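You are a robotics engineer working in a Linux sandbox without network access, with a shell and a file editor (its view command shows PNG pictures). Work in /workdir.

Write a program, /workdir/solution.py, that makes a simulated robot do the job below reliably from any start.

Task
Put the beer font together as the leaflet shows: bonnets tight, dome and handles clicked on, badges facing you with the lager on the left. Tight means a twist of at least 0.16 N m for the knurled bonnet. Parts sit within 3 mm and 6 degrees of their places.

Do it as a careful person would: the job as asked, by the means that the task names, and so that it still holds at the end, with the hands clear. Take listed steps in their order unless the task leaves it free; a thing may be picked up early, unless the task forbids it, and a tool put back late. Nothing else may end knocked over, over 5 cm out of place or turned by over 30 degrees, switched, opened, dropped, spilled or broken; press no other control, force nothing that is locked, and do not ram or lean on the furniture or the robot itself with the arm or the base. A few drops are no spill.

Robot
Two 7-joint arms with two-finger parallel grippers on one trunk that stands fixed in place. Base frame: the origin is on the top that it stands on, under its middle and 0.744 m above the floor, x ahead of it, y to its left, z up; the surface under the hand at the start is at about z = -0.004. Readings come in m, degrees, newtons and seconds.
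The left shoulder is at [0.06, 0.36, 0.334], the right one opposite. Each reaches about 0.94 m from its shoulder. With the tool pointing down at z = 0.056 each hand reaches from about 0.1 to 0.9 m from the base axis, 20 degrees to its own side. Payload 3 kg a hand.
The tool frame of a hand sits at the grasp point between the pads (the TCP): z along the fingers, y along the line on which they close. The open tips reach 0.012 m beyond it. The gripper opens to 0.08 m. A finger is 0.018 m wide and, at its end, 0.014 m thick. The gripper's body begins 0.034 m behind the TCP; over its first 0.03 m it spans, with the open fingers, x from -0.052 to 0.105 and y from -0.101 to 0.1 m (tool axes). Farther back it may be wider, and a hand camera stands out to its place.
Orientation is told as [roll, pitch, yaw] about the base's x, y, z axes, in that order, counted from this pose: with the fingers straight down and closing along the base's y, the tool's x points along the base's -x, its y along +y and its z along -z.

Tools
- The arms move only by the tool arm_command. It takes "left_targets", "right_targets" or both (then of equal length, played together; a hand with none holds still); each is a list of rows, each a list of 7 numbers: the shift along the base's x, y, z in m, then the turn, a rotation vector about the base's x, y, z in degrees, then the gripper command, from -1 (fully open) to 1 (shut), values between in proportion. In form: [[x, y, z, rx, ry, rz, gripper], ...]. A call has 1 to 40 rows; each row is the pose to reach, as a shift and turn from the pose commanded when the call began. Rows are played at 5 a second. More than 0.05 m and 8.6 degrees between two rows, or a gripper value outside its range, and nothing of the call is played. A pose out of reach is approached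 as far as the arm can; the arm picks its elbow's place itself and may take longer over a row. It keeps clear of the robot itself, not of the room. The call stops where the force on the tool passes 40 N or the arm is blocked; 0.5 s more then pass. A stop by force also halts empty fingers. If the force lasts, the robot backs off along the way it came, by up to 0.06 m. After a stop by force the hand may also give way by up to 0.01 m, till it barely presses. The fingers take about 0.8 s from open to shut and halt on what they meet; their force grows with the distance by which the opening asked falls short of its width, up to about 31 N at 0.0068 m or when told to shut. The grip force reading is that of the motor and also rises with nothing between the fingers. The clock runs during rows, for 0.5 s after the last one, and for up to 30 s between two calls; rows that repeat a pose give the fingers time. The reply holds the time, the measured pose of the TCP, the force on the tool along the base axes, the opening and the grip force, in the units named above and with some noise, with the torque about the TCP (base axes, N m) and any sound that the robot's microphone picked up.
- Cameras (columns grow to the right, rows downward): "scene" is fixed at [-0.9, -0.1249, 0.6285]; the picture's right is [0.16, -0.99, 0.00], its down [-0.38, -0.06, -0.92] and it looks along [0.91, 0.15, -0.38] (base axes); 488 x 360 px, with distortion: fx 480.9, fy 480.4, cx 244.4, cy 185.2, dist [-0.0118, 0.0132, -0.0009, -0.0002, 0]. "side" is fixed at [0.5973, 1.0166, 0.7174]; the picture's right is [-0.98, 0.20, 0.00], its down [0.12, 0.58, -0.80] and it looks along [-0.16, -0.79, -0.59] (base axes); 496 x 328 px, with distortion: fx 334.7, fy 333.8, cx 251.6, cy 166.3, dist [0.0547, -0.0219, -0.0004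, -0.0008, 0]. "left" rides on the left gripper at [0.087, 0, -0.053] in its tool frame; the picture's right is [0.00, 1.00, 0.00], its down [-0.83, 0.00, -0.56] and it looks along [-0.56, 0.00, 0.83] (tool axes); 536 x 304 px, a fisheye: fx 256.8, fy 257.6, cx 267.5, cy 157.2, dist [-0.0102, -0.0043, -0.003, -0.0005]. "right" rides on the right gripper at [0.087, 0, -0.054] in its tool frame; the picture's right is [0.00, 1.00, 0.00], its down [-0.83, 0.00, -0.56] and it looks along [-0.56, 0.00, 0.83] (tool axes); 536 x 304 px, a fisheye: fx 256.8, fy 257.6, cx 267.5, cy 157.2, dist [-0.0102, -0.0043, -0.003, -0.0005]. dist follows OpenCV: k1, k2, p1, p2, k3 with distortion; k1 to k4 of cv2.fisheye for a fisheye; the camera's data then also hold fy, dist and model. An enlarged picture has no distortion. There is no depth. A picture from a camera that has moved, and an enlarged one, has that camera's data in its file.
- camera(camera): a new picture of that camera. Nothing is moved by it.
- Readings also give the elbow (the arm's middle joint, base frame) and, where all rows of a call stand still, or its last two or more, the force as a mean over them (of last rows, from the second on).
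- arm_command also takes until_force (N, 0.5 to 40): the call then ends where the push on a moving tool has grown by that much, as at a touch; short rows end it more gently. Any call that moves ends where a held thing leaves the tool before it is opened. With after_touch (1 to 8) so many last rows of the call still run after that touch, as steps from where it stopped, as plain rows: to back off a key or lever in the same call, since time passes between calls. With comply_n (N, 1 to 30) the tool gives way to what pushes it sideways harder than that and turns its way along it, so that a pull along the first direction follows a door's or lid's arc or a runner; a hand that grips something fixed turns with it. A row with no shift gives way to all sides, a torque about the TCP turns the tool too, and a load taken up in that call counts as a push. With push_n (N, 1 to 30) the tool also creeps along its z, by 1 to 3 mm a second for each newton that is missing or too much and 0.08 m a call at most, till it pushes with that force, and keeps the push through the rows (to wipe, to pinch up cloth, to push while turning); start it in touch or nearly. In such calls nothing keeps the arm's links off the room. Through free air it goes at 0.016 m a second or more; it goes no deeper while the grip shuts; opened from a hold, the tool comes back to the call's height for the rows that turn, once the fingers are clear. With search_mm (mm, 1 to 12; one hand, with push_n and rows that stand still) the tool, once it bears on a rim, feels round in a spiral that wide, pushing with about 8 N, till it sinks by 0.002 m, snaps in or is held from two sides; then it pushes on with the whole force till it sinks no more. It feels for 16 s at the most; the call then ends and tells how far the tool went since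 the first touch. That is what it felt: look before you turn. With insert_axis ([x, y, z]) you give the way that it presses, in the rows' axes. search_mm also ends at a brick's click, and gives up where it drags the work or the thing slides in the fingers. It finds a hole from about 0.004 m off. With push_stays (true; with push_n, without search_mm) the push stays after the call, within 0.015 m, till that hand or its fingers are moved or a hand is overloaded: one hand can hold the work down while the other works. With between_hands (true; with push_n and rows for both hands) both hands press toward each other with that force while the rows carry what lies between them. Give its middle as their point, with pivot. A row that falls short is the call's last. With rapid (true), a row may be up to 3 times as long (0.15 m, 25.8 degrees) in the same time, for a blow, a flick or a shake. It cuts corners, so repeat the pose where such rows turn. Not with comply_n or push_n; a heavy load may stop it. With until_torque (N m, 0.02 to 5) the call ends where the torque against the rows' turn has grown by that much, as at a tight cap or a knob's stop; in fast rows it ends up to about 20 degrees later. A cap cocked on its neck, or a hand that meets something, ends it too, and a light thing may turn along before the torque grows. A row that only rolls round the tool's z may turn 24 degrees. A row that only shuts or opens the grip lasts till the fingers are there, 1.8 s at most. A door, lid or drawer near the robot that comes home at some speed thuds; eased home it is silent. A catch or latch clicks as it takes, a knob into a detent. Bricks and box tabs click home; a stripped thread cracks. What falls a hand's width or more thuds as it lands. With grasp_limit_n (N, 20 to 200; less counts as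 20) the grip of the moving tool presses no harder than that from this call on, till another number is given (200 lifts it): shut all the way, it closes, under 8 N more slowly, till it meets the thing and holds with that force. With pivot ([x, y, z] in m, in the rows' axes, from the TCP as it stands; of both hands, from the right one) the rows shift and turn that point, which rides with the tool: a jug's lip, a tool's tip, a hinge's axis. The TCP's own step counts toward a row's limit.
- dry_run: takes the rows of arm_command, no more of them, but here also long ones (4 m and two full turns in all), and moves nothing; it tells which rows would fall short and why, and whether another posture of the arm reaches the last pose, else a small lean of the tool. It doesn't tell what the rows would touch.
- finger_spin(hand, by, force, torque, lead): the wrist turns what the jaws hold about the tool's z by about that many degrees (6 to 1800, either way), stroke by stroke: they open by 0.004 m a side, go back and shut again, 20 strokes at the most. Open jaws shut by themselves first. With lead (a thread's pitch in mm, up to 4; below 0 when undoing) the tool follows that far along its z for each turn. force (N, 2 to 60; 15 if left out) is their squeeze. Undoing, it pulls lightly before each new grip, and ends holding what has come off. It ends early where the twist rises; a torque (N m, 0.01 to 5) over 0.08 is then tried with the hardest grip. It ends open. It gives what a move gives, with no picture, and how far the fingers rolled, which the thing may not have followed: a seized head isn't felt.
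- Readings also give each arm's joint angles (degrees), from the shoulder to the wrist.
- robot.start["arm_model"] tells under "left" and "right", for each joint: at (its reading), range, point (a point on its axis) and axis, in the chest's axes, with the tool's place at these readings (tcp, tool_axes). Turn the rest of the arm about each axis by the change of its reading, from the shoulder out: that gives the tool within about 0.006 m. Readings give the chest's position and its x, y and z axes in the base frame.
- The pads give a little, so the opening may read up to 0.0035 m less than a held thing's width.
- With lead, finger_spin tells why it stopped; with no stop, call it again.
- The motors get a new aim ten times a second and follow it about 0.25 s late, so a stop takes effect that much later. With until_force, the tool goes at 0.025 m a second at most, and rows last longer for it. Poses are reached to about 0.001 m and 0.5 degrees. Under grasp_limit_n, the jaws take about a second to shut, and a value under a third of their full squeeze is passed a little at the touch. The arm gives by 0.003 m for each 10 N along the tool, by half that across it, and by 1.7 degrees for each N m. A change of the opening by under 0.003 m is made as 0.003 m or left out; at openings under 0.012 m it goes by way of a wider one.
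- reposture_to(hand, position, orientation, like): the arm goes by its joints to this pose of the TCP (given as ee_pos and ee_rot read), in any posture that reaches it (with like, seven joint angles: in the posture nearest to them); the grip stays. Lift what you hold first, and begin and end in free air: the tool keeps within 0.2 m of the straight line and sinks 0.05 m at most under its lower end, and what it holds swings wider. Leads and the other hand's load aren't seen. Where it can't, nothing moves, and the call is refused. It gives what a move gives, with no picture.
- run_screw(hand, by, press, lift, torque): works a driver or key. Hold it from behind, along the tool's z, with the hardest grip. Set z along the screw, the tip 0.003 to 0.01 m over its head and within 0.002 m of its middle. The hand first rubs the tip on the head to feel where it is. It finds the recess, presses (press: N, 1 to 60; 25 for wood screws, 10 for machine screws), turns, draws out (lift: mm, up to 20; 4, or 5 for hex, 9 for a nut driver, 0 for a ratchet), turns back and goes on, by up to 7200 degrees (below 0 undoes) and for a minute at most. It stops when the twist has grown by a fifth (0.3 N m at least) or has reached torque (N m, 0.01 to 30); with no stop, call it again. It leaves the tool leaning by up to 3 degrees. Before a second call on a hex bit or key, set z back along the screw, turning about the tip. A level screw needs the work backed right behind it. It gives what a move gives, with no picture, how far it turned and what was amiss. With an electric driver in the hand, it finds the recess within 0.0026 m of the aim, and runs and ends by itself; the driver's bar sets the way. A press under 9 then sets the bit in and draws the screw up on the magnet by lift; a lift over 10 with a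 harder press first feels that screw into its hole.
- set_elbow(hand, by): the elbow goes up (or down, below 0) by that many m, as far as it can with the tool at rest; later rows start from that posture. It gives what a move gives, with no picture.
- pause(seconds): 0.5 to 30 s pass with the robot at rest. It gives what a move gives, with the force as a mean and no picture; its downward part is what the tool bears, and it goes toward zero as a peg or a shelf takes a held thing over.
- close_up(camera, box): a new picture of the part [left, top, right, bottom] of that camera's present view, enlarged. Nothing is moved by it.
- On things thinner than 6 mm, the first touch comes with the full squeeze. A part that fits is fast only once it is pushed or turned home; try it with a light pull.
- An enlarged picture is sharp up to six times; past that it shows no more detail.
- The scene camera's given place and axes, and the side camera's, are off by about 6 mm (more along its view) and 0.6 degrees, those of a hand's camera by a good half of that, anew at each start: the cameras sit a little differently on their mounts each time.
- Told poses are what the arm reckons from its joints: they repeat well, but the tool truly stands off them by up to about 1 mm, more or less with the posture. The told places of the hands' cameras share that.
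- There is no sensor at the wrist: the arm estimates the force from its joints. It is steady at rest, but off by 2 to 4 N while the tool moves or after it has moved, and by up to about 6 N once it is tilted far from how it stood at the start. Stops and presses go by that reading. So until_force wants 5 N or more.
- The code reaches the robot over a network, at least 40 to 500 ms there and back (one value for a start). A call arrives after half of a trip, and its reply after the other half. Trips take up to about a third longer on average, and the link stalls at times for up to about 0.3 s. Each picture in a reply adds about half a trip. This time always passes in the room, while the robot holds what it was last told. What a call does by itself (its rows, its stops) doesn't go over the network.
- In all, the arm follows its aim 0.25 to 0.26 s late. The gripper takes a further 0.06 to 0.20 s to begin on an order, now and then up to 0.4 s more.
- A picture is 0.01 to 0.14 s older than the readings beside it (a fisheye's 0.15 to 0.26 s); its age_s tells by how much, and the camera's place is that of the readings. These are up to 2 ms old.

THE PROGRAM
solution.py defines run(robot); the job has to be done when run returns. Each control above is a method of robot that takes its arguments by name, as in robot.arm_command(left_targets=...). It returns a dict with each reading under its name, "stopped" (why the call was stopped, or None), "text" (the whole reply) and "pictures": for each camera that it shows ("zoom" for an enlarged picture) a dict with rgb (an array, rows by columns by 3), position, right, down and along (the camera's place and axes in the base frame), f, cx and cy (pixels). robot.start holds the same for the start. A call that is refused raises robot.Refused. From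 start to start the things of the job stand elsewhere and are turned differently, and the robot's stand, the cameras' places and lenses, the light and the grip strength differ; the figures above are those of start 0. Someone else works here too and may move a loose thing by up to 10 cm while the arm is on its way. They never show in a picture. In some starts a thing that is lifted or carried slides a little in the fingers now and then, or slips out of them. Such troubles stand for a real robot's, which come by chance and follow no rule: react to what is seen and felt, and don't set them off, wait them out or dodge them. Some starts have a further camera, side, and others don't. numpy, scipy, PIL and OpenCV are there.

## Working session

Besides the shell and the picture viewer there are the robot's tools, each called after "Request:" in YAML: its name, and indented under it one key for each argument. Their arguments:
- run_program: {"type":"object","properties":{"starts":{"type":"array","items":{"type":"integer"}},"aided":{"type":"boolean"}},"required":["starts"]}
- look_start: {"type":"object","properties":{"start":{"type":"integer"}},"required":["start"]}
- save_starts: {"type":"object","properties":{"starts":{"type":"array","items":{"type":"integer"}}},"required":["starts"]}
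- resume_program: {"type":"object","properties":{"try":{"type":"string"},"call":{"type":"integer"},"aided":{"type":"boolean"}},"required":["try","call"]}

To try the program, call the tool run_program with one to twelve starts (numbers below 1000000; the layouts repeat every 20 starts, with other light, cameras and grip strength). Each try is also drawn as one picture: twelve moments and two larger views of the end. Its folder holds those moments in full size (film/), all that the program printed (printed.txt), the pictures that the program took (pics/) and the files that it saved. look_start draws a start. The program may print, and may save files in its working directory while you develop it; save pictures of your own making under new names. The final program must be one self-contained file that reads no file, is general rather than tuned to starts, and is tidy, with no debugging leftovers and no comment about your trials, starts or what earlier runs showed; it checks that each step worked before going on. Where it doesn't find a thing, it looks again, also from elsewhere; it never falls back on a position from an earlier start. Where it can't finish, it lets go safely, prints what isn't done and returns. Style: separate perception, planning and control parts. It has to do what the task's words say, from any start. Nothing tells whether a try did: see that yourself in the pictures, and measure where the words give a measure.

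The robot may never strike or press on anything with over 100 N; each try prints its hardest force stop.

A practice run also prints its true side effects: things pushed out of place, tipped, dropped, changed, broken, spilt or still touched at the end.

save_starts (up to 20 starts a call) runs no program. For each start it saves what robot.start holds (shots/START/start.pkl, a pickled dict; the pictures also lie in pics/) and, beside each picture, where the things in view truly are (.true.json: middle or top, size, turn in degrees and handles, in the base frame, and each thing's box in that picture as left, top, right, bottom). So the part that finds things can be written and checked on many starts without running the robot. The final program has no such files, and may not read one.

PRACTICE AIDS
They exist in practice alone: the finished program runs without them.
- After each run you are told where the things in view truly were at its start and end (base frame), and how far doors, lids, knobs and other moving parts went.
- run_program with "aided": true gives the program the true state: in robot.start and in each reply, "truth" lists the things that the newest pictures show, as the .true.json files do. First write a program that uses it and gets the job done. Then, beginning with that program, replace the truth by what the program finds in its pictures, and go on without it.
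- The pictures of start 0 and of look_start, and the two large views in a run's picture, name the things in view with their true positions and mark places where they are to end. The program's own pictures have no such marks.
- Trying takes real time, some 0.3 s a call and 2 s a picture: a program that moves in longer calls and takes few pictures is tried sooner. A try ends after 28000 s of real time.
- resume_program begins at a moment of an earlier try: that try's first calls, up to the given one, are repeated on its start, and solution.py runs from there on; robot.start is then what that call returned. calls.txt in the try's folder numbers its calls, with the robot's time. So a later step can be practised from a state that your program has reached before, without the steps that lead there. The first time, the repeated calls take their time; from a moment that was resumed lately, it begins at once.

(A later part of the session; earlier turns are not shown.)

```bash
cd /workdir; cat src/i_plan.py src/m_control.py
```

```text
class Step(NamedTuple):
    """One step of the leaflet: a part, its seat on the font, and the height where it enters."""
    title: str
    kind: str
    seat: tuple
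    mouth: float


class Hold(NamedTuple):
    """The tool's pose on a part, the part's width there, and how much this is to be avoided."""
    grip: np.ndarray
    width: float
    cost: float


class Approach(NamedTuple):
    """Tool poses that lead to a grasp or a seat, the posture for the first, and the opening."""
    poses: np.ndarray
    posture: np.ndarray
    opening: float
    cost: float


NO_APPROACH = Approach(None, None, 0.0, math.inf)
FINGER_TIP = 12.0


def from_above(floor, tilt, yaw=0, x=0.0, y=0.0):
    """A grip on an upright part, with the finger tips reaching down to floor (mm)."""
    depth, angle = 7.0, math.radians(tilt)
    height = floor + (FINGER_TIP - depth) * math.cos(angle) + PAD_HALF * abs(math.sin(angle))
    return (shift(x * MM, y * MM, height * MM) @ turn("z", yaw) @ turn("y", tilt) @ DOWNWARD
            @ shift(0, 0, -depth * MM))


def from_aside(height, bite, tilt):
    """A grip on a lying part, with the finger tips reaching bite (mm) past its axis."""
    angle = math.radians(tilt)
    back = max(PAD_HALF * (abs(math.sin(angle)) + abs(math.cos(angle))) - bite, 0)
    return (shift(math.copysign(back, tilt) * MM, 0, height * MM) @ turn("y", tilt) @ DOWNWARD
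            @ shift(0, 0, -PAD_MIDDLE * MM))


def holds(part):
    """The ways to hold a part, but for those that its symmetry adds."""
    size, found = part.scale, []

    def add(grip, width, cost):
        found.append(Hold(grip, width * size * MM, cost))

    if part.kind == "tray":
        for tilt, way in lattice((0, 15, -15, 30), (1, -1)):
            add(from_above(24 * size - 16, tilt, 90 * way, 43.7 * size, -14 * way), 2.7, abs(tilt) / 30)
    elif part.kind == "grid":
        for tilt, yaw in lattice((0, 10, -10, 18, -18, 25, 32, 40), range(0, 180, 15)):
            add(from_above(5.5, tilt, yaw), 16, abs(tilt) / 40)
    elif part.kind.endswith("badge"):
        for tilt, yaw in lattice((0, 15, -15, 30, -30, 45), (0, 90, 180, 270)):
            width, cost = (8, 0.0) if yaw % 180 else (52, 0.3)
            add(from_above(58 * size - 20, tilt, yaw), width, cost + abs(tilt) / 50)
    elif part.kind in ("piston", "handle"):
        top, reach, middle, bite, width = {"piston": (50, 15, 38, 4.8, 12),
                                           "handle": (72, 24, 44, 9, 24)}[part.kind]
        for tilt in (0, 15, -15, 30, -30, 45):
            add(from_above(top * size - reach, tilt), width, abs(tilt) / 25)
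        for tilt in (45, 60, 75, 90, -45, -60, -75, -90):
            add(from_aside(middle * size, bite * size, tilt), width, 2 + abs(abs(tilt) - 75) / 100)
    else:
        floor, width = {"seal": (3.5, 15.4), "bonnet": (3, 34), "dome": (9.5, 52)}[part.kind]
        for tilt in (0, 10, -10, 20, -20):
            add(from_above(floor * size, tilt), width, abs(tilt) / 8)
    return sorted(found, key=lambda hold: hold.cost)


def symmetries(part):
    """The turns about its own axis that leave a part as it is."""
    step = 15 if is_round(part) else 360 if part.kind.endswith("badge") else 180
    return np.array([turn("z", yaw) for yaw in range(0, 360, step)])


def way_to_grasp(grasp):
    """Two places to look from, the grasp, and the way out."""
    lift = shift(0, 0, 0.035)
    return np.array([grasp @ shift(0, 0, -0.085), grasp @ shift(0, 0, -0.036), grasp, lift @ grasp,
                     lift @ grasp @ shift(0, 0, -0.04)])


def way_to_seat(seated, step, font):
    """Two places to look from, the seat, and the way out."""
    depth = (step.mouth - step.seat[2]) * font.scale * MM
    under_taps = step.seat[2] < 100
    away = font.pose[:3, :3] @ ((-0.11, 0, 0.025) if under_taps else (0, 0, 0.04))
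    above = shift(0, 0, depth + (0.02 if under_taps else 0.03)) @ seated
    clear = seated @ shift(0, 0, -0.035)
    return np.array([shift(away) @ above, above, seated, clear, shift(away) @ clear])


class Planner:
    """Chooses arms, holds and ways that keep clear of the scene."""

    def __init__(self, scene, arms):
        self.scene, self.arms = scene, arms

    def space(self, arm, opening=None, load=None, without=None):
        others = [other.obstacle() for other in self.arms if other is not arm]
        return Space(arm.kinematics, self.scene.things(without) + others, self.scene.table,
                     opening or arm.width, load)

    def approach(self, arm, ways, width, without=None, load=None):
        """The easiest of the ways for fingers that open a little wider than width."""
        best = NO_APPROACH
        for spare, dislike in ((0.014, 0.0), (0.007, 0.6)):
            if best.cost < dislike + 0.4:
                break
            space = self.space(arm, width + spare, without=without)
            rows, gaps = np.arange(len(ways)), np.full(len(ways), Space.AMPLE)
            checks = [(space, 2), *((space, index) for index in (0, 1, 3, 4))]
            if load is not None:
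                laden = self.space(arm, width, load, without)
                checks += [(laden, 0), (laden, 1)]
            for checked, index in checks:
                if len(rows):
                    gaps = np.minimum(gaps, checked.tool_gap(ways[rows, index]))
                    rows, gaps = rows[gaps > 0.0008], gaps[gaps > 0.0008]
            if not len(rows):
                continue
            postures, costs = space.reach(ways[rows])
            costs += dislike + 0.002 / gaps
            pick = costs.argmin()
            if costs[pick] < best.cost:
                best = Approach(ways[rows[pick]], postures[pick, 0], width + spare, costs[pick])
        return best

    def to_grasp(self, arm, part, hold):
        ways = [way_to_grasp(grasp) for grasp in part.pose @ symmetries(part) @ hold.grip]
        return self.approach(arm, np.array(ways), hold.width, without=part)

    def to_seat(self, arm, part, hold, step):
        font = self.scene.font
        ways = [way_to_seat(seated, step, font)
                for seated in font.frame(*step.seat) @ symmetries(part) @ hold.grip]
        return self.approach(arm, np.array(ways), hold.width, load=part.at(inverse(hold.grip)))

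    def choose(self, parts, step):
        """The part, arm, hold and approach with which a step is easiest; None if there is none."""
        lowest, choice = math.inf, None
        for hold, arm in itertools.product(holds(parts[0]), self.arms):
            if hold.cost + 0.3 > lowest:
                break
            grasps = [self.to_grasp(arm, part, hold) for part in parts]
            grasp, part = min(zip(grasps, parts), key=lambda pair: pair[0].cost)
            cost = hold.cost + grasp.cost + 0.25 * arm.parked
            if cost < lowest:
                cost += self.to_seat(arm, part, hold, step).cost
            if cost < lowest:
                lowest, choice = cost, (part, arm, hold, grasp)
        return choice

    def to_view(self, arm, target, distance, direction=UP):
        """A posture from which the arm's camera sees a point from about that direction."""
        slants = [(slant, yaw) for slant in (0, 15, 30, 45) for yaw in range(0, 360, 45 if slant else 360)]
        poses, dislikes = [], []
        for (slant, bearing), yaw, pitch in itertools.product(slants, range(0, 360, 30), (0, 25)):
            outward = (turn("z", bearing) @ turn("y", slant))[:3, 2]
            pose = turn("z", yaw) @ turn("y", pitch) @ DOWNWARD
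            camera = pose @ arm.camera.mount
            off_axis = angle_between(-outward, camera[:3, :3] @ (0, -0.15, 1))
            if off_axis < 14:
                poses.append(shift(target + distance * outward - camera[:3, 3]) @ pose)
                dislikes.append(angle_between(outward, direction) / 20 + off_axis / 40)
        space, poses = self.space(arm), np.array(poses)
        free = space.tool_gap(poses, fine=False) > 0.02
        postures, costs = space.reach(poses[free, None])
        costs += np.array(dislikes)[free]
        return postures[costs.argmin(), 0] if np.isfinite(costs).any() else None

    def to_survey(self, arm):
        """Postures from which the arm's camera overlooks its half of the table."""
        sign, poses = SIDES[arm.side], []
        for x, y, yaw in ((0.38, 0.48, 10), (0.5, 0.22, -15), (0.36, 0.04, -50), (0.17, 0.12, -65)):
            pose = turn("z", yaw * sign) @ turn("y", 25) @ DOWNWARD
            poses.append(shift((x, y * sign, 0.53) - (pose @ arm.camera.mount)[:3, 3]) @ pose)
        postures, costs = self.space(arm).reach(np.array(poses)[:, None])
        return postures[np.isfinite(costs), 0]


class UnknownScene:
    """Stands in for the scene until it has been seen: nothing on the table is this tall."""

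    table = 0.29

    @staticmethod
    def things(without=None):
        return [Thing("stand", stand_shape(), np.eye(4))]


# ======================================================================================
# Control
# ======================================================================================

class Setback(Exception):
    """A step did not work; it may be tried again."""


class Arm:
    """Moves one arm and its fingers. Both arms share the newest readings."""

    WIDEST = 0.08

    def __init__(self, robot, side, readings):
        self.robot, self.side, self.readings = robot, side, readings
        self.kinematics = Kinematics(side, robot.start)
        self.opening = self.WIDEST
        self.load = None
        self.resting, self.parked = True, False
        self.camera = Camera(self, robot.start["pictures"][side])

    def reading(self, name):
        return np.array(self.readings[f"{self.side}_{name}"], float)

    @property
    def pose(self):
        pose = shift(self.reading("ee_pos"))
        pose[:3, :3] = Rotation.from_euler("xyz", self.reading("ee_rot"), degrees=True).as_matrix()
        return pose @ DOWNWARD

    @property
    def posture(self):
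        return self.reading("joint angles")

    @property
    def width(self):
        return float(self.reading("width"))

    def obstacle(self, posture=PARKED):
        """This arm, in a posture, as the other one has to see it."""
        kinematics = self.kinematics
        frames = kinematics.frames(posture)
        hand = apply(frames[0, -1],
                     np.array([(0, 0, -20), (0, 65, -75), (0, -65, -75), (70, 0, -75)]) * MM)
        return Balls(np.vstack([kinematics.balls(frames)[0], hand]),
                     np.concatenate([kinematics.radii, [0.06] * len(hand)]) + Space.FROM_ITSELF)

    def call(self, name, **arguments):
        reply = getattr(self.robot, name)(**arguments)
        self.readings.update(reply)
        self.resting = name == "pause"
        return reply

    def rest(self, seconds=0.5):
        return self.call("pause", seconds=seconds)

    def row(self, step):
        grip = np.clip(1 - 2 * self.opening / self.WIDEST, -1, 1)
        return [*map(float, step[:3]), *map(float, np.degrees(step[3:6])), float(grip)]

    def play(self, steps, **options):
        return self.call("arm_command", **{f"{self.side}_targets": [self.row(s) for s in steps]},
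                         **options)

    def move(self, goal, speed=0.1, **options):
        """Moves the tool straight to a pose."""
        step = difference(self.pose, goal)
        count = math.ceil(max(length(step[:3]) / (speed * 0.2), length(step[3:]) / 0.1, 1))
        count = min(count, 40)
        return self.play([step * (k + 1) / count for k in range(count)], **options)

    def set_opening(self, opening, **options):
        self.opening = opening
        return self.play([np.zeros(6)] * 3, **options)

    def travel(self, space, goal):
        """Goes round the obstacles to a posture."""
        refused = []
        while len(refused) < 6:
            route = space.route(self.posture, goal, refused)
            if route is None:
                break
            for posture in route:
                if not self.reposture(posture):
                    refused.append(np.concatenate([self.posture, posture]))
                    break
            else:
                return
        raise Setback(f"the {self.side} arm finds no way")

    def reposture(self, posture):
        pose = self.kinematics.tool(posture)[0] @ DOWNWARD
        angles = Rotation.from_matrix(pose[:3, :3]).as_euler("xyz", degrees=True)
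        try:
            reply = self.call("reposture_to", hand=self.side, position=pose[:3, 3].tolist(),
                              orientation=angles.tolist(), like=posture.tolist())
        except self.robot.Refused:
            return False
        if reply["stopped"]:
            raise Setback(reply["stopped"])
        return np.abs(self.posture - posture).max() < 8


class Camera:
    """The camera on a hand. Its correction says how it truly sits on its mount."""

    def __init__(self, arm, picture):
        self.arm = arm
        self.correction = np.eye(4)
        self.focal = np.array([picture["f"], picture["fy"]])
        self.centre = np.array([picture["cx"], picture["cy"]])
        self.size = np.array(picture["rgb"].shape[1::-1])
        self.mount = inverse(arm.pose) @ View(picture, self, arm.pose, arm.width).told

    def enlarge(self, box):
        arm = self.arm
        if not arm.resting:
            arm.rest()
        reply = arm.robot.close_up(camera=arm.side, box=[float(value) for value in box])
        return View(reply["pictures"]["zoom"], self, arm.pose, arm.width)

    def view_of(self, middle, radius):
        """An enlarged picture of a ball in the room."""
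        local = apply(inverse(self.arm.pose @ self.mount @ self.correction), middle)
        aside = math.atan2(length(local[:2]), local[2])
        pixel = np.clip(self.centre + self.focal * aside * unit(local[:2]), 0, self.size)
        half = np.clip(self.focal[0] * math.atan(radius / length(local)), 25, 150)
        return self.enlarge([*np.maximum(pixel - half, 0), *np.minimum(pixel + half, self.size)])

    def overview(self):
        """Most of what the camera sees, in three enlarged pictures."""
        return [self.enlarge(np.reshape(box * self.size, -1)) for box in
                np.array([[(0.3, 0), (0.7, 0.74)], [(0.11, 0.07), (0.37, 0.74)],
                          [(0.63, 0.07), (0.89, 0.74)]])]

    def views_of_pads(self):
        arm = self.arm
        views = [self.view_of(apply(arm.pose, (0.006, side * (arm.width / 2 + 0.006), 0.003)), 0.02)
                 for side in (1, -1)]
        for view in views:
            view.hand = []
        return views
```

```bash
cd /workdir; cat src/p_job.py dev/dbg.py dev/t11.py dev/lib.py dev/build.sh
```

```text
# ======================================================================================
# The job
# ======================================================================================

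def leaflet_steps():
    steps = [Step("drip tray", "tray", (TRAY_X, 0, PLATE_TOP), 11),
             Step("drip grid", "grid", (TRAY_X, 0, 22), 29)]
    for side, sign in SIDES.items():
        steps += [Step(f"{side} {kind}", kind, (TAP_X, sign * TAP_Y, height), mouth)
                  for kind, height, mouth in (("seal", 186, TAP_TOP), ("piston", 195, TAP_TOP),
                                              ("bonnet", 202, 245))]
    steps.append(Step("dome", "dome", (0, 0, 225.7), COLUMN_TOP))
    steps += [Step(kind, kind, (0, SIDES[side] * TAP_Y, 208), SLOT_TOP)
              for kind, side in (("lager badge", "left"), ("cider badge", "right"))]
    steps += [Step(f"{side} handle", "handle", (TAP_X, sign * TAP_Y, 229), 245)
              for side, sign in SIDES.items()]
    return steps


class Job:
    def __init__(self, robot):
        readings = dict(robot.start)
        self.arms = [Arm(robot, side, readings) for side in SIDES]
        self.scene = UnknownScene()
        self.planner = Planner(self.scene, self.arms)
        self.steps = leaflet_steps()

    def go(self, arm, posture):
        """Takes an arm to a posture, once the other one is out of the way."""
        for other in self.arms:
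            if other is not arm:
                self.park(other)
        arm.parked = False
        arm.travel(self.planner.space(arm, load=arm.load), posture)

    def park(self, arm):
        if not arm.parked:
            others = [other.obstacle(other.posture) for other in self.arms if other is not arm]
            arm.travel(Space(arm.kinematics, self.scene.things() + others, self.scene.table,
                             arm.width, arm.load), PARKED)
            arm.parked = True

    def survey(self):
        views = []
        for arm in sorted(self.arms, key=lambda arm: arm.parked):
            for posture in self.planner.to_survey(arm):
                self.go(arm, posture)
                views += arm.camera.overview()
        return views

    def get_bearings(self):
        """Finds the font and what stands around it, and calibrates the cameras on the way."""
        pad_views = []
        for arm in sorted(self.arms, key=lambda arm: -arm.pose[1, 3] * SIDES[arm.side]):
            self.park(arm)
            views = arm.camera.views_of_pads()
            centre_camera(arm.camera, views)
            pad_views += views
        views = self.survey()
        for view in views:
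            view.cover(self.scene.things())
        font = find_font(views)
        font = calibrate(font, [view for view in views if view.shows(*font.ball())], pad_views,
                         (10, 8, 6, 4, 2.5, 1.5, 1.5))
        self.scene = self.planner.scene = Scene(font, views)
        for arm in sorted(self.arms, key=lambda arm: arm.parked):
            direction = font.pose[:3, :3] @ (-0.35, 0.6 * SIDES[arm.side], 1)
            posture = self.planner.to_view(arm, font.point(-70, 0, 0), 0.34, direction)
            if posture is not None:
                self.go(arm, posture)
                views += [arm.camera.view_of(font.point(x, y, 0), 0.085)
                          for x, y in lattice((-115, -5), (-55, 55))]
        self.scene.mask(views)
        return views

    def find_parts(self, views):
        wanted = [step.kind for step in self.steps]
        for name in ("grid", "tray", "dome", "lager badge", "cider badge", "seal", "bonnet", "piston", "handle"):
            spots = self.scene.spots(1.25 * KINDS[name].grain)
            found = self.scene.seek(name, views, wanted.count(name), spots)
            self.scene.loose += [thing for score, thing in found if score > 0.2]

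    def inspect(self, arm, part, poses):
        """Looks at a part from two poses on the way to it and returns it as it is seen."""
        views = []
        for pose in poses:
            arm.move(pose)
            middle, radius = part.ball()
            views.append(arm.camera.view_of(middle, radius + 0.01))
        others = self.scene.near(part, views)
        score, seen = settle(part, views, 4 * KINDS[part.kind].grain, 0.4, others)
        if score < 0.25:
            raise Setback(f"the {part.kind} is not where it was")
        return seen

    def take(self, step):
        choice = self.planner.choose([t for t in self.scene.loose if t.kind == step.kind], step)
        if choice is None:
            raise Setback(f"no way to take the {step.title}")
        part, arm, hold, approach = choice
        arm.set_opening(approach.opening)
        self.go(arm, approach.posture)
        seen = self.inspect(arm, part, approach.poses[:2])
        poses = way_to_grasp(seen.pose @ inverse(part.pose) @ approach.poses[2])
        arm.move(poses[1])
        arm.move(poses[2], 0.04)
        arm.rest()
        arm.load = seen.at(inverse(arm.pose) @ seen.pose)
        arm.set_opening(0.0)
        self.scene.loose.remove(part)
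        arm.move(poses[3], 0.05)
        arm.move(poses[4])
        self.check_load(arm)
        return arm

    def check_load(self, arm):
        held = arm.load.at(arm.pose @ arm.load.pose)
        middle, radius = held.ball()
        view = arm.camera.view_of(middle, radius + 0.006)
        held = arm.load.at(view.tool @ arm.load.pose)
        seen = fit(held, [view], freedom((0.6, 1, 0.6), 3, 0.4, view.tool), (2, 1.2, 0.7, 0.4))
        arm.load = arm.load.at(inverse(view.tool) @ seen.pose)

    def put(self, arm, step):
        scene = self.scene
        hold = Hold(inverse(arm.load.pose), arm.width + 0.002, 0)
        approach = self.planner.to_seat(arm, arm.load, hold, step)
        self.go(arm, approach.posture)
        target = scene.font.point(*step.seat[:2], step.mouth if step.kind != "bonnet" else 228)
        views = []
        for pose in approach.poses[:2]:
            arm.move(pose)
            views.append(arm.camera.view_of(target, min(arm.load.ball()[1], 0.1) + 0.015))
            views[-1].hand.append(arm.load.at(arm.pose @ arm.load.pose))
        seat = approach.poses[2] @ arm.load.pose
        self.check_load(arm)
        font = fit(scene.font, views, freedom(1.5, 0.05), (2.5, 1.5, 0.8, 0.5), scene.fitted)
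        seat = shift(font.point(step.seat) - scene.font.point(step.seat)) @ seat
        seated = seat @ inverse(arm.load.pose)
        depth = (step.mouth - step.seat[2]) * font.scale * MM
        arm.move(shift(0, 0, depth + 0.004) @ seated, 0.05)
        arm.rest()
        if step.kind == "seal":
            arm.move(shift(0, 0, depth - 0.003) @ seated, 0.01, until_force=6)
        else:
            arm.move(shift(0, 0, -0.012) @ seated, 0.012, until_force=7)
        arm.camera.view_of(target, min(arm.load.ball()[1], 0.1) + 0.015)
        self.note(arm, step, font)
        if step.kind in ("piston", "dome", "handle"):
            arm.move(shift(0, 0, -0.016) @ arm.pose, 0.006, until_force=24)
            self.note(arm, step, font)
            arm.rest()
            self.note(arm, step, font)
        if step.kind == "bonnet":
            arm.call("finger_spin", hand=arm.side, by=1800, force=15, torque=0.25, lead=2)
        scene.fitted.append(arm.load.at(scene.font.frame(*step.seat)))
        arm.set_opening(approach.opening)
        arm.load = None
        poses = way_to_seat(arm.pose, step, font)
        arm.move(poses[3], 0.05)
        views = [arm.camera.view_of(*scene.fitted[-1].ball())]
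        arm.move(poses[4])
        views.append(arm.camera.view_of(*scene.fitted[-1].ball()))

    def note(self, arm, step, font):
        pass


def run(robot):
    job = Job(robot)
    job.find_parts(job.get_bearings())
    for step in job.steps:
        job.put(job.take(step), step)
    for arm in job.arms:
        job.park(arm)

import pickle, time, os
np.set_printoptions(suppress=True,linewidth=200,precision=2)
class Spy:
    "logs every call; keeps the pictures' data"
    def __init__(s,robot):
        s.r=robot;s.start=robot.start;s.Refused=robot.Refused;s.n=0;s.f=open('log.txt','w');s.t0=time.time();s.truth=[];s.k=0;s.dump=open('fits.pkl','wb')
    def log(s,*a):
        print(*a,file=s.f,flush=True)
    def __getattr__(s,name):
        def call(**kw):
            side=kw.get('hand') or kw.get('camera') or ('left' if 'left_targets' in kw else 'right' if 'right_targets' in kw else s.__dict__.get('side','left'))
            s.side=side
            brief=' '.join(f'{k}={v}' if not k.endswith('targets') else f'{len(v)}x{np.round(np.array(v[-1][:3])*1e3,1).tolist()}' for k,v in kw.items() if k not in('hand','camera','position','orientation','like','box','seconds'))
            try: o=getattr(s.r,name)(**kw)
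            except s.Refused as e:
                s.log('REFUSED',name,side,np.round(kw.get('like',[])),np.round(kw.get('position',[]),3),e);raise
            s.n+=1
            if 'time' in o:
                std=('stopped','text','time','pictures','truth','chest position','chest axes')
                extra={k:v for k,v in o.items() if k not in std and not k.startswith(('left_','right_')) and 'joints allow' not in k}
                s.log(f"  #{s.n} t{o['time']:.0f}/{time.time()-s.t0:.0f}",name[:5],side[0],brief,np.round(np.array(o[side+'_ee_pos'])*1e3,1).tolist(),'F',o[side+'_force'],'w',round(o[side+'_width']*1e3,1),o[side+'_gripper_force'],np.round(o[side+'_joint angles']).astype(int).tolist() if name=='reposture_to' else '','STOP '+o['stopped'] if o['stopped'] else '','EXTRA '+str(extra) if extra else '')
                if name=='finger_spin' or o['stopped'] or 'search_mm' in kw: print(s.n,o['text'],file=open('texts.txt','a'))
            if 'truth' in o: s.truth=o['truth']
            return o
        return call
def pack(v):
    return dict(n=v.n,f=v.focal,cx=v.centre[0],cy=v.centre[1],told=v.told,side=v.camera.arm.side,corr=v.camera.correction.copy(),cast=getattr(v.camera,'cast',None),hand=(v.tool,v.opening),more=v.hand)
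def _tile(v,th,others,size=300):
    k=size/max(v.rgb.shape[:2]);im=cv2.resize((255*(v.rgb[...,::-1]/255.)**0.75).astype(np.uint8),None,fx=k,fy=k,interpolation=cv2.INTER_AREA)
    P,_=v.outline(th,v.pixel_size(th.ball()[0])*9,others)
    for u,w in (v.project(P)+.5)*k-.5: cv2.circle(im,(int(u*16),int(w*16)),8,(0,255,0),-1,cv2.LINE_AA,4)
    return im[::-1,::-1]
def _install(S):
    import sys
    G=globals();depth=[0]
    e0=Camera.enlarge
    def enlarge(self,box):
        v=e0(self,box);v.n=S.n;return v
    Camera.enlarge=enlarge
    def wrapfit(name,oi):
        f0=G[name]
        def f(*a,**k):
            depth[0]+=1
            try: r=f0(*a,**k)
            finally: depth[0]-=1
            g,V=a[:2]
            if depth[0]==0 and len(V)<=3 and g.kind!='pads':
                th=r[1] if isinstance(r,tuple) else r;oth=a[oi] if len(a)>oi else k.get('others',());S.k+=1
                R=V[-1].tool[:3,:3];who=sys._getframe(1).f_code.co_name
                c=g.drawn(g.ball()[0]) if g.kind!='font' else g.drawn(V[-1].tool[:3,3])
                S.log(f'FIT{S.k} {who} {g.kind} tool-d',(th.point(c)-g.point(c))@R*1e3,np.degrees(difference(g.pose,th.pose)[3:]@R),f's{th.scale/g.scale:.3f} g{grade(g,V,.0004,oth):.2f}>{grade(th,V,.0004,oth):.2f}',f'm{r[0]:.2f}' if isinstance(r,tuple) else '')
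                cv2.imwrite(f'f{S.k}.jpg',np.hstack([_tile(v,th,oth) for v in V]))
                pickle.dump((S.k,who,g,th,[pack(v) for v in V],list(oth)),S.dump);S.dump.flush()
            return r
        G[name]=f
    wrapfit('fit',4);wrapfit('settle',4)
    for n,i in (('find_in_hand',9),('find_seated',2)):
        if n in G: wrapfit(n,i)
    s0=Scene.seek
    def seek(self,name,views,*a,**k):
        t=time.time();depth[0]+=1
        try: r=s0(self,name,views,*a,**k)
        finally: depth[0]-=1
        S.log('SEEK',name,len(views),[(round(float(m),2),(th.ball()[0]*1e3).round().tolist(),round(float(th.axis[2]),2)) for m,th in r],f'{time.time()-t:.0f}s')
        pickle.dump(([pack(v) for v in views],self),open(f'seek{views[0].n}_{name[:4]}.pkl','wb'));return r
    Scene.seek=seek
    c0=Planner.choose
    def choose(self,parts,step,*a,**k):
        t=time.time();pickle.dump((self.scene,step),open(f'scene{S.n}.pkl','wb'));r=c0(self,parts,step,*a,**k)
        S.log(f'CHOOSE @{S.n}',step.title,r and (r[1].side,'tilt',round(angle_between(r[2].grip[:3,2],-UP)*np.sign(r[2].grip[2,0]+1e-9)),round(float(r[2].cost),2),round(float(r[3].cost),2),round(float(r[3].opening),3)),f'{time.time()-t:.0f}s');return r
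    Planner.choose=choose
    def note(self,arm,step,font):
        p=arm.pose@arm.load.pose;S.log('NOTE',step.title,'origin-seat',font.drawn(p[:3,3])-step.seat,'tilt',round(angle_between(p[:3,2],UP),1),'F',arm.reading('force'))
    Job.note=note
    i0=Setback.__init__
    def init(self,*a): S.log('SETBACK',*a);i0(self,*a)
    Setback.__init__=init
    for c in list(G.values()):
        if isinstance(c,type) and c.__module__==Job.__module__ and c.__name__!='Job':
            c.__module__='__main__';setattr(sys.modules['__main__'],c.__name__,c)
_run=run
def run(robot):
    S=Spy(robot);_install(S);pickle.dump({k:v for k,v in robot.start.items() if k!='truth'},open('start.pkl','wb'))
    _run(S)
from t7 import *
import time,sys
class Rb:
    def __init__(s,n): s.start=pickle.load(open(f'../shots/{n}/start.pkl','rb'))
def scene(s):
    pose,sc,_=pickle.load(open(f'cal{s}.pkl','rb'));L=pickle.load(open(f'sc{s}.pkl','rb'))
    S=Scene.__new__(Scene);S.font=Thing('font',font_shape(),pose,sc);S.stand=Thing("stand", stand_shape(), np.eye(4))
    S.beyond=Thing("beyond", [Block((330, 900), (-900, 900), (0, 270))], pose)
    S.rack=Thing('rack',rack_shape(),*L[0][1:]);S.leaflets=[Thing('leaflet',leaflet_shape(),*L[1][1:])]
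    S.loose=[Thing(k,KINDS[k].solids,p,c) for k,p,c in L[2:]];S.fitted=[];return S
if __name__=='__main__':
  for s in map(int,sys.argv[1:]):
    J=Job(Rb(s));S=J.scene=J.planner.scene=scene(s);print(s,end=': ')
    for a in J.arms: a.parked=True
    for st in J.steps:
        t=time.time();ps=[p for p in S.loose if p.kind==st.kind]
        if not ps: continue
        c=J.planner.choose(ps,st)
        if c:
            p,a,h,g=c;pl=J.planner.to_seat(a,p,h,st)
            print(f'{st.kind[:4]} {a.side[0]} t{angle_between(h.grip[:3,2],-UP)*np.sign(h.grip[2,0]+1e-9):.0f} {g.cost:.1f}+{pl.cost:.1f} {time.time()-t:.0f}s',end='; ')
        else: p=ps[0];print(st.kind,'NONE',f'{time.time()-t:.0f}s',end='; ')
        S.loose.remove(p);S.fitted.append(p.at(S.font.frame(*st.seat)))
    print()
import os
os.environ["OMP_NUM_THREADS"]=os.environ["OPENBLAS_NUM_THREADS"]="1"
import glob,os
for _f in sorted(glob.glob('/workdir/src/*.py')):
    exec(compile(open(_f).read(),_f,'exec'),globals())
import pickle
from mont import mont
class Cam:
    def __init__(s): s.correction=np.eye(4)
def draw(view,things,spacing=1.5e-3,scale=1,flip=True,color=(0,255,0)):
    im=cv2.resize(view.rgb[...,::-1],None,fx=scale,fy=scale,interpolation=cv2.INTER_CUBIC)
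    for t in things:
        P,_=view.outline(t,spacing)
        for u,v in (view.project(P)+0.5)*scale-0.5:
            cv2.circle(im,(int(u*16),int(v*16)),8,color,-1,cv2.LINE_AA,4)
    return im[::-1,::-1].copy() if flip else im
def unpack(p,cam):
    rgb=cv2.imdecode(p['jpg'],1);T=p['told']
    pic=dict(rgb=rgb,f=p['f'],cx=p['cx'],cy=p['cy'],position=T[:3,3],right=T[:3,0],down=T[:3,1],along=T[:3,2])
    v=View(pic,cam,*p['hand']);v.side=p['side']
    return v
np.set_printoptions(suppress=True,linewidth=170,precision=3)
def crops(V,th,n=3,size=260,others=(),dots=True,grow=1.5):
    m,r=th.ball();out=[]
    V=sorted([v for v in V if v.seen(v.project(m)[None])[0]>0],key=lambda v:v.pixel_size(m)-v.contains(v.project(m),r/v.pixel_size(m)))
    for v in V[:n]:
        c=v.project(m);k=size/(2*grow*r/v.pixel_size(m));M=np.array([[k,0,size/2-k*c[0]],[0,k,size/2-k*c[1]]])
        im=cv2.warpAffine((255*(v.rgb[...,::-1]/255.)**0.7).astype(np.uint8),M,(size,size),flags=cv2.INTER_CUBIC)
        P,_=v.outline(th,r/12,others)
        if dots:
          for u,w in (v.project(P)-c)*k+size/2: cv2.circle(im,(int(u*16),int(w*16)),10,(0,255,0),-1,cv2.LINE_AA,4)
        out.append(im[::-1,::-1])
    return out+[np.zeros((size,size,3),np.uint8)]*(n-len(out))
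#!/bin/bash
cd /workdir; cat src/*.py "$@" > solution.py; python3 -m py_compile solution.py; rm -rf __pycache__
```

```bash
cd /workdir; cat src/d_view.py src/e_fit.py
```

```text
# ======================================================================================
# Perception
# ======================================================================================

def sample(image, pixels):
    """The image's values at the pixels, which may be an array of any shape."""
    flat = np.ascontiguousarray(pixels, np.float32).reshape(-1, 2)
    padded = np.resize(flat, (len(flat) // 1024 + 1, 1024, 2))
    values = cv2.remap(image, padded, None, cv2.INTER_LINEAR, borderMode=cv2.BORDER_REPLICATE)
    values = values.reshape(-1, *image.shape[2:])[:len(flat)]
    return values.reshape(*pixels.shape[:-1], *image.shape[2:])


class View:
    """An enlarged picture, which is free of distortion, with the pose of its camera."""

    def __init__(self, picture, camera, tool, opening):
        self.rgb = picture["rgb"]
        self.focal = picture["f"]
        self.centre = np.array([picture["cx"], picture["cy"]])
        self.told = shift(picture["position"])
        axes = np.column_stack([picture["right"], picture["down"], picture["along"]])
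        self.told[:3, :3] = Rotation.from_matrix(axes).as_matrix()
        self.camera, self.tool, self.opening = camera, tool, opening
        self.hand = [Thing("hand", finger_shape(opening) + HAND_BODY[:1], tool)]
        self.levels, self.fields = [], {}
        self.smooth = cv2.blur(self.rgb, (3, 3))
        self.light = np.clip(np.percentile(self.smooth[::4, ::4, 0], 70), 110, 190)
        self.clear = np.ones(self.rgb.shape[:2], np.float32)

    @property
    def pose(self):
        return self.told @ self.camera.correction

    @property
    def eye(self):
        return self.pose[:3, 3]

    def project(self, points):
        pose = self.pose
        local = (points - pose[:3, 3]) @ pose[:3, :3]
        return self.centre + self.focal * local[..., :2] / np.maximum(local[..., 2:], 1e-4)

    def rays(self, pixels):
        flat = (np.asarray(pixels, float) - self.centre) / self.focal
        return np.concatenate([flat, np.ones_like(flat[..., :1])], -1) @ self.pose[:3, :3].T

    def at_height(self, pixels, height):
        rays = self.rays(pixels)
        return self.eye + rays * ((height - self.eye[2]) / np.minimum(rays[..., 2:], -1e-3))

    def contains(self, pixels, border=3):
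        size = np.array(self.rgb.shape[1::-1])
        return ((pixels >= border) & (pixels <= size - 1 - border)).all(-1)

    def shows(self, middle, radius):
        return self.contains(self.project(middle), -radius / self.pixel_size(middle))

    def cover(self, things):
        """Leaves out the parts of the picture that these things fill."""
        for thing in things:
            for solid in thing.solids:
                points = thing.point(apply(solid.pose, solid.surface(25)))
                points = points[apply(inverse(self.pose), points)[:, 2] > 0.02]
                if len(points):
                    hull = cv2.convexHull(self.project(points).astype(np.int32))
                    cv2.fillConvexPoly(self.clear, hull, 0)
        self.fields.clear()

    def seen(self, pixels):
        return sample(self.clear, pixels) * self.contains(pixels)

    def pixel_size(self, point):
        return max(apply(inverse(self.pose), point)[2], 0.03) / self.focal

    def normals(self, points, along):
        """The unit normals, in the picture, of edges through the points."""
        step = unit(self.project(points + along * 1e-4) - self.project(points))
        return np.stack([-step[:, 1], step[:, 0]], 1)

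    def level(self, index):
        """The picture halved so many times, its dark tones stretched and its colours deepened."""
        if not self.levels:
            tones = 26 * np.sqrt(self.rgb.astype(np.float32) + 20)
            hues = cv2.GaussianBlur(tones - tones.mean(2, keepdims=True), (0, 0), 1.0)
            self.levels.append(cv2.GaussianBlur(tones, (0, 0), 0.7) + 2 * hues)
        while len(self.levels) <= index:
            self.levels.append(cv2.pyrDown(self.levels[-1]))
        return self.levels[index]

    def tinted(self, points, colour):
        """For each point: whether it has a colour in that range, and whether it is seen at all."""
        pixels = self.project(points)
        seen = self.seen(pixels) > 0.9
        red, green, blue = ((5.0 + sample(self.smooth, pixels[seen])) / self.camera.cast).T
        found = np.stack([np.log(red / green), np.log(green / blue),
                          np.maximum(red, green) / self.light], 1)
        result = np.array([seen, seen], float)
        low, high = np.transpose(colour)
        result[0, seen] = ((found > low) & (found < high)).all(1)
        return result

    def field(self, index):
        """For each pixel of a level: the doubled direction of its edge, and whether it counts."""
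        if index not in self.fields:
            dx = cv2.Scharr(self.level(index), cv2.CV_32F, 1, 0, scale=1 / 32)
            dy = cv2.Scharr(self.level(index), cv2.CV_32F, 0, 1, scale=1 / 32)
            xx, yy, xy = (dx * dx).sum(2), (dy * dy).sum(2), (dx * dy).sum(2)
            energy = xx + yy
            floor = (2 * np.median(energy) + 0.5 * cv2.GaussianBlur(energy, (0, 0), 3)
                     + (self.level(index).mean(2) / 85) ** 3)
            gain = 0.8 / (energy + floor) + 0.5 / (energy + floor + 1500)
            edges = np.dstack([(xx - yy) * gain, 2 * xy * gain])
            edges -= 0.7 * cv2.GaussianBlur(edges, (0, 0), 8)  # wood grain runs one way all over
            counts = np.pad(self.clear[::2 ** index, ::2 ** index][1:-1, 1:-1], 1)[..., None]
            self.fields[index] = np.dstack([edges * counts, counts])
        return self.fields[index]

    def agreement(self, points, along, offsets, tolerance):
        """For each offset: how much of the edges the picture bears out, and how much it shows."""
        index = int(np.clip(math.log2(tolerance / self.pixel_size(points.mean(0))) + 0.5, 0, 5))
        nx, ny = self.normals(points, along).T
        weight = length(np.cross(along, unit(points - self.eye)))
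        wanted = (np.stack([nx * nx - ny * ny, 2 * nx * ny, 1 + 0 * nx]) * weight).T
        local = (apply(inverse(self.pose), points).T.astype(np.float32)[:, None]
                 + (offsets @ self.pose[:3, :3]).T.astype(np.float32)[:, :, None])
        focal, cx, cy = np.float32([self.focal, *self.centre]) / 2 ** index
        gain = focal / np.maximum(local[2], 1e-3)
        found = cv2.remap(self.field(index), local[0] * gain + cx, local[1] * gain + cy,
                          cv2.INTER_LINEAR)
        sums = np.einsum("opc,pc->co", found, wanted.astype(np.float32))
        return np.array([sums[0] + sums[1], sums[2]])

    def snap(self, points, along, reach):
        """Finds the picture's edge near each point: its pixel, its normal and a weight."""
        reach = max(reach / self.pixel_size(points.mean(0)), 2.0)
        index = int(np.clip(math.log2(reach / 5), 0, 4))
        stride = 2 ** index
        steps = span(reach / stride + 2, 1.0)
        pixels, normals = self.project(points), self.normals(points, along)
        across = pixels[:, None] / stride + steps[:, None] * normals[:, None]
        sideways = span(2, 1.0)[:, None, None, None] * (normals[:, None, ::-1] * [1, -1])
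        colours = sample(self.level(index), across + sideways).mean(0)
        slope = length(colours[:, 2:] - colours[:, :-2]) / 2
        before, here, after = slope[:, :-2], slope[:, 1:-1], slope[:, 2:]
        nearness = np.exp(-(steps[2:-2] * stride / reach) ** 2)
        merit = np.where((here >= before) & (here > after), here / (here + 15) * nearness, 0)
        pick = np.arange(len(points)), merit.argmax(1)
        before, here, after = before[pick], here[pick], after[pick]
        fine = np.clip(0.5 * (after - before) / np.maximum(2 * here - before - after, 1e-6), -1, 1)
        found = pixels + ((steps[2:-2][pick[1]] + fine) * stride)[:, None] * normals
        weight = (merit[pick] > 0) * here ** 2 / (here ** 2 + 36) * self.seen(found)
        return found, normals, weight

    def edge_planes(self, points, along, reach):
        """The planes through the eye and the edges found near the points, with weights."""
        found, normals, weight = self.snap(points, along, reach)
        planes = np.cross(self.rays(found), self.rays(found + normals[:, ::-1] * [1, -1]))
        return unit(planes), weight

    def outline(self, thing, spacing, others=()):
        points, along = thing.outline(self.eye, spacing, [*others, *self.hand])
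        inside = self.contains(self.project(points))
        return points[inside], along[inside]


def match(thing, views, offsets, tolerance, others=(), samples=400):
    """From 0 to 1, how well the views show the thing's edges, for each offset from its place."""
    middle, radius = thing.ball()
    sums, most = np.zeros((2, len(offsets))), 1
    for view in views:
        rows = np.flatnonzero(view.contains(view.project(middle + offsets),
                                            -0.4 * radius / view.pixel_size(middle)))
        if not len(rows):
            continue
        points, along = thing.outline(view.eye, max(1.3 * tolerance, radius / 16),
                                      [*others, *view.hand])
        if len(points):
            some = np.linspace(0, len(points) - 1, min(samples, len(points))).astype(int)
            for part in np.array_split(rows, len(rows) // 4000 + 1):
                sums[:, part] += view.agreement(points[some], along[some], offsets[part], tolerance)
            most = max(most, len(some))
    return sums[0] / (sums[1] + 0.2 * most)


def grade(thing, views, tolerance, others=()):
    """From 0 to 1, how well the views show the thing's edges. Its worst side counts for more."""
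    middle, radius = thing.ball()
    sums, most = np.zeros((2, 4)), 1
    for view in views:
        if not view.shows(middle, 0.4 * radius):
            continue
        points, along = thing.outline(view.eye, radius / 20, [*others, *view.hand])
        outward = np.cross(along, points - view.eye)
        outward *= np.sign((outward * (points - middle)).sum(1))[:, None]
        across = np.cross(unit(middle - view.eye), thing.pose[:3, 1])
        sides = np.round(np.arctan2(outward @ across, outward @ thing.pose[:3, 1]) * 2 / math.pi) % 4
        for side in np.unique(sides):
            sums[:, int(side)] += view.agreement(points[sides == side], along[sides == side],
                                                 np.zeros((1, 3)), tolerance)[:, 0]
        most = max(most, len(points))
    overall = sums[0].sum() / (sums[1].sum() + most * min(0.05 * len(views), 0.5))
    return 0.6 * overall + 0.4 * ((sums[0] + 4 * overall) / (sums[1] + 4)).min()


def best_match(guesses, views, offsets, tolerance, others=()):
    """The guess, shifted by one of the offsets, that the views bear out best."""
    scores = np.array([match(guess, views, offsets, tolerance, others) for guess in guesses])
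    guess, offset = np.unravel_index(scores.argmax(), scores.shape)
    return guesses[guess].at(shift(offsets[offset]) @ guesses[guess].pose)


def freedom(millimetres, degrees=0, percent=0.0, axes=DOWNWARD):
    """How far a thing may be from its guess: along and about the axes of a pose, and in size."""
    spread = np.diag([*np.broadcast_to(millimetres, 3) * MM,
                      *np.radians(np.broadcast_to(degrees, 3)), percent / 100])
    return block_diag(axes[:3, :3], axes[:3, :3], 1) @ spread


def edge_errors(thing, view, reach, others):
    """How far the thing's edges lie from those in a view.

    Returns the errors, their weights, the size of a pixel, and how the errors change with the
    thing's pose and size (7 columns) and with the camera's pose on its mount (6 columns).
    """
    points, along = view.outline(thing, thing.ball()[1] / 36, others)
    if len(points) < 4:
        return None
    planes, weight = view.edge_planes(points, along, reach)
    lever, ray, axes = points - thing.origin, points - view.eye, view.pose[:3, :3]
    return ((ray * planes).sum(1), weight, np.full(len(ray), view.pixel_size(points.mean(0))),
            np.column_stack([planes, np.cross(lever, planes), (lever * planes).sum(1)]),
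            -np.hstack([planes @ axes, np.cross(ray, planes) @ axes]))


def robust_step(errors, weight, pixel, effect, reach, state):
    """The step that best removes the errors, for unknowns that should each stay within 1 of 0."""
    step = np.zeros(len(state))
    for share in (1, 0.7, 0.5, 0.35, 0.25, 0.25):
        spread = np.maximum(share * reach, 0.6 * pixel)
        trust = 0.2 * weight / (spread * (1 + ((errors + effect @ step) / spread) ** 2)) ** 2
        step = np.linalg.solve(effect.T @ (effect * trust[:, None]) + np.eye(len(state)),
                               -effect.T @ (errors * trust) - state)
    return step


def fit(thing, views, spread, reaches, others=()):
    """The thing with its edges drawn onto those of the views, over shrinking reaches (mm)."""
    views = [view for view in views if view.shows(*thing.ball())]
    state, scale = np.zeros(7), thing.scale
    for reach in np.array(reaches) * MM:
        terms = [edge_errors(thing, view, reach, others) for view in views]
        if not any(terms):
            break
        errors, weight, pixel, effect, _ = map(np.concatenate, zip(*filter(None, terms)))
        step = robust_step(errors, weight, pixel, effect @ spread, reach, state)
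        state += step
        thing = thing.at(nudged(thing.pose, spread @ step), scale * (1 + spread[6] @ state))
    return thing


def pads_in(view):
    return Thing("pads", pad_edges(view.opening), view.tool)


def colour_cast(views):
    """The colour that the white of the fingers has in these views."""
    colours = []
    for view in views:
        beside_pads = lattice([8.8], np.array([1, -1]) * (view.opening / MM / 2 + 11.5), span(3, 1))
        pixels = view.project(apply(view.tool, beside_pads * MM))
        colours.append(sample(view.smooth, pixels[view.contains(pixels)]))
    white = 5.0 + np.median(np.vstack(colours), 0)
    return white / white.max()


def centre_camera(camera, views):
    """Sets a camera's place on its mount by where it sees its own finger pads."""
    pads = pads_in(views[0])
    offsets = lattice(span(0.01, 0.0008), span(0.01, 0.0008), span(0.015, 0.0015))
    seen = best_match([pads], views, offsets @ views[0].told[:3, :3].T, 0.0008)
    seen = fit(seen, views, freedom(3), (1, 0.5))
    camera.correction = shift((pads.origin - seen.origin) @ views[0].told[:3, :3])
    camera.cast = colour_cast(views)


def calibrate(font, font_views, pad_views, reaches):
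    """Fits the font's pose and size together with the cameras' poses on their mounts."""
    cameras = list(dict.fromkeys(view.camera for view in font_views))
    spread = block_diag(freedom(20, (0, 0, 10), 10), *[freedom(3, 0.5)[:6, :6]] * len(cameras))
    state = np.zeros(len(spread))
    for reach in np.array(reaches) * MM:
        terms = []
        for view in font_views + pad_views:
            of_font = view in font_views
            found = (edge_errors(font, view, reach, ()) if of_font
                     else edge_errors(pads_in(view), view, 0.0006, ()))
            if found:
                effect = [found[3] * of_font] + [found[4] * (c is view.camera) for c in cameras]
                terms.append((found[0], found[1] * (1 if of_font else 5), found[2],
                              np.hstack(effect) @ spread))
        step = robust_step(*map(np.concatenate, zip(*terms)), reach, state)
        state += step
        step = spread @ step
        font = font.at(nudged(font.pose, step), font.scale * (1 + step[6]))
        for camera, change in zip(cameras, step[7:].reshape(-1, 6)):
            camera.correction = camera.correction @ nudged(np.eye(4), change)
    return font
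```

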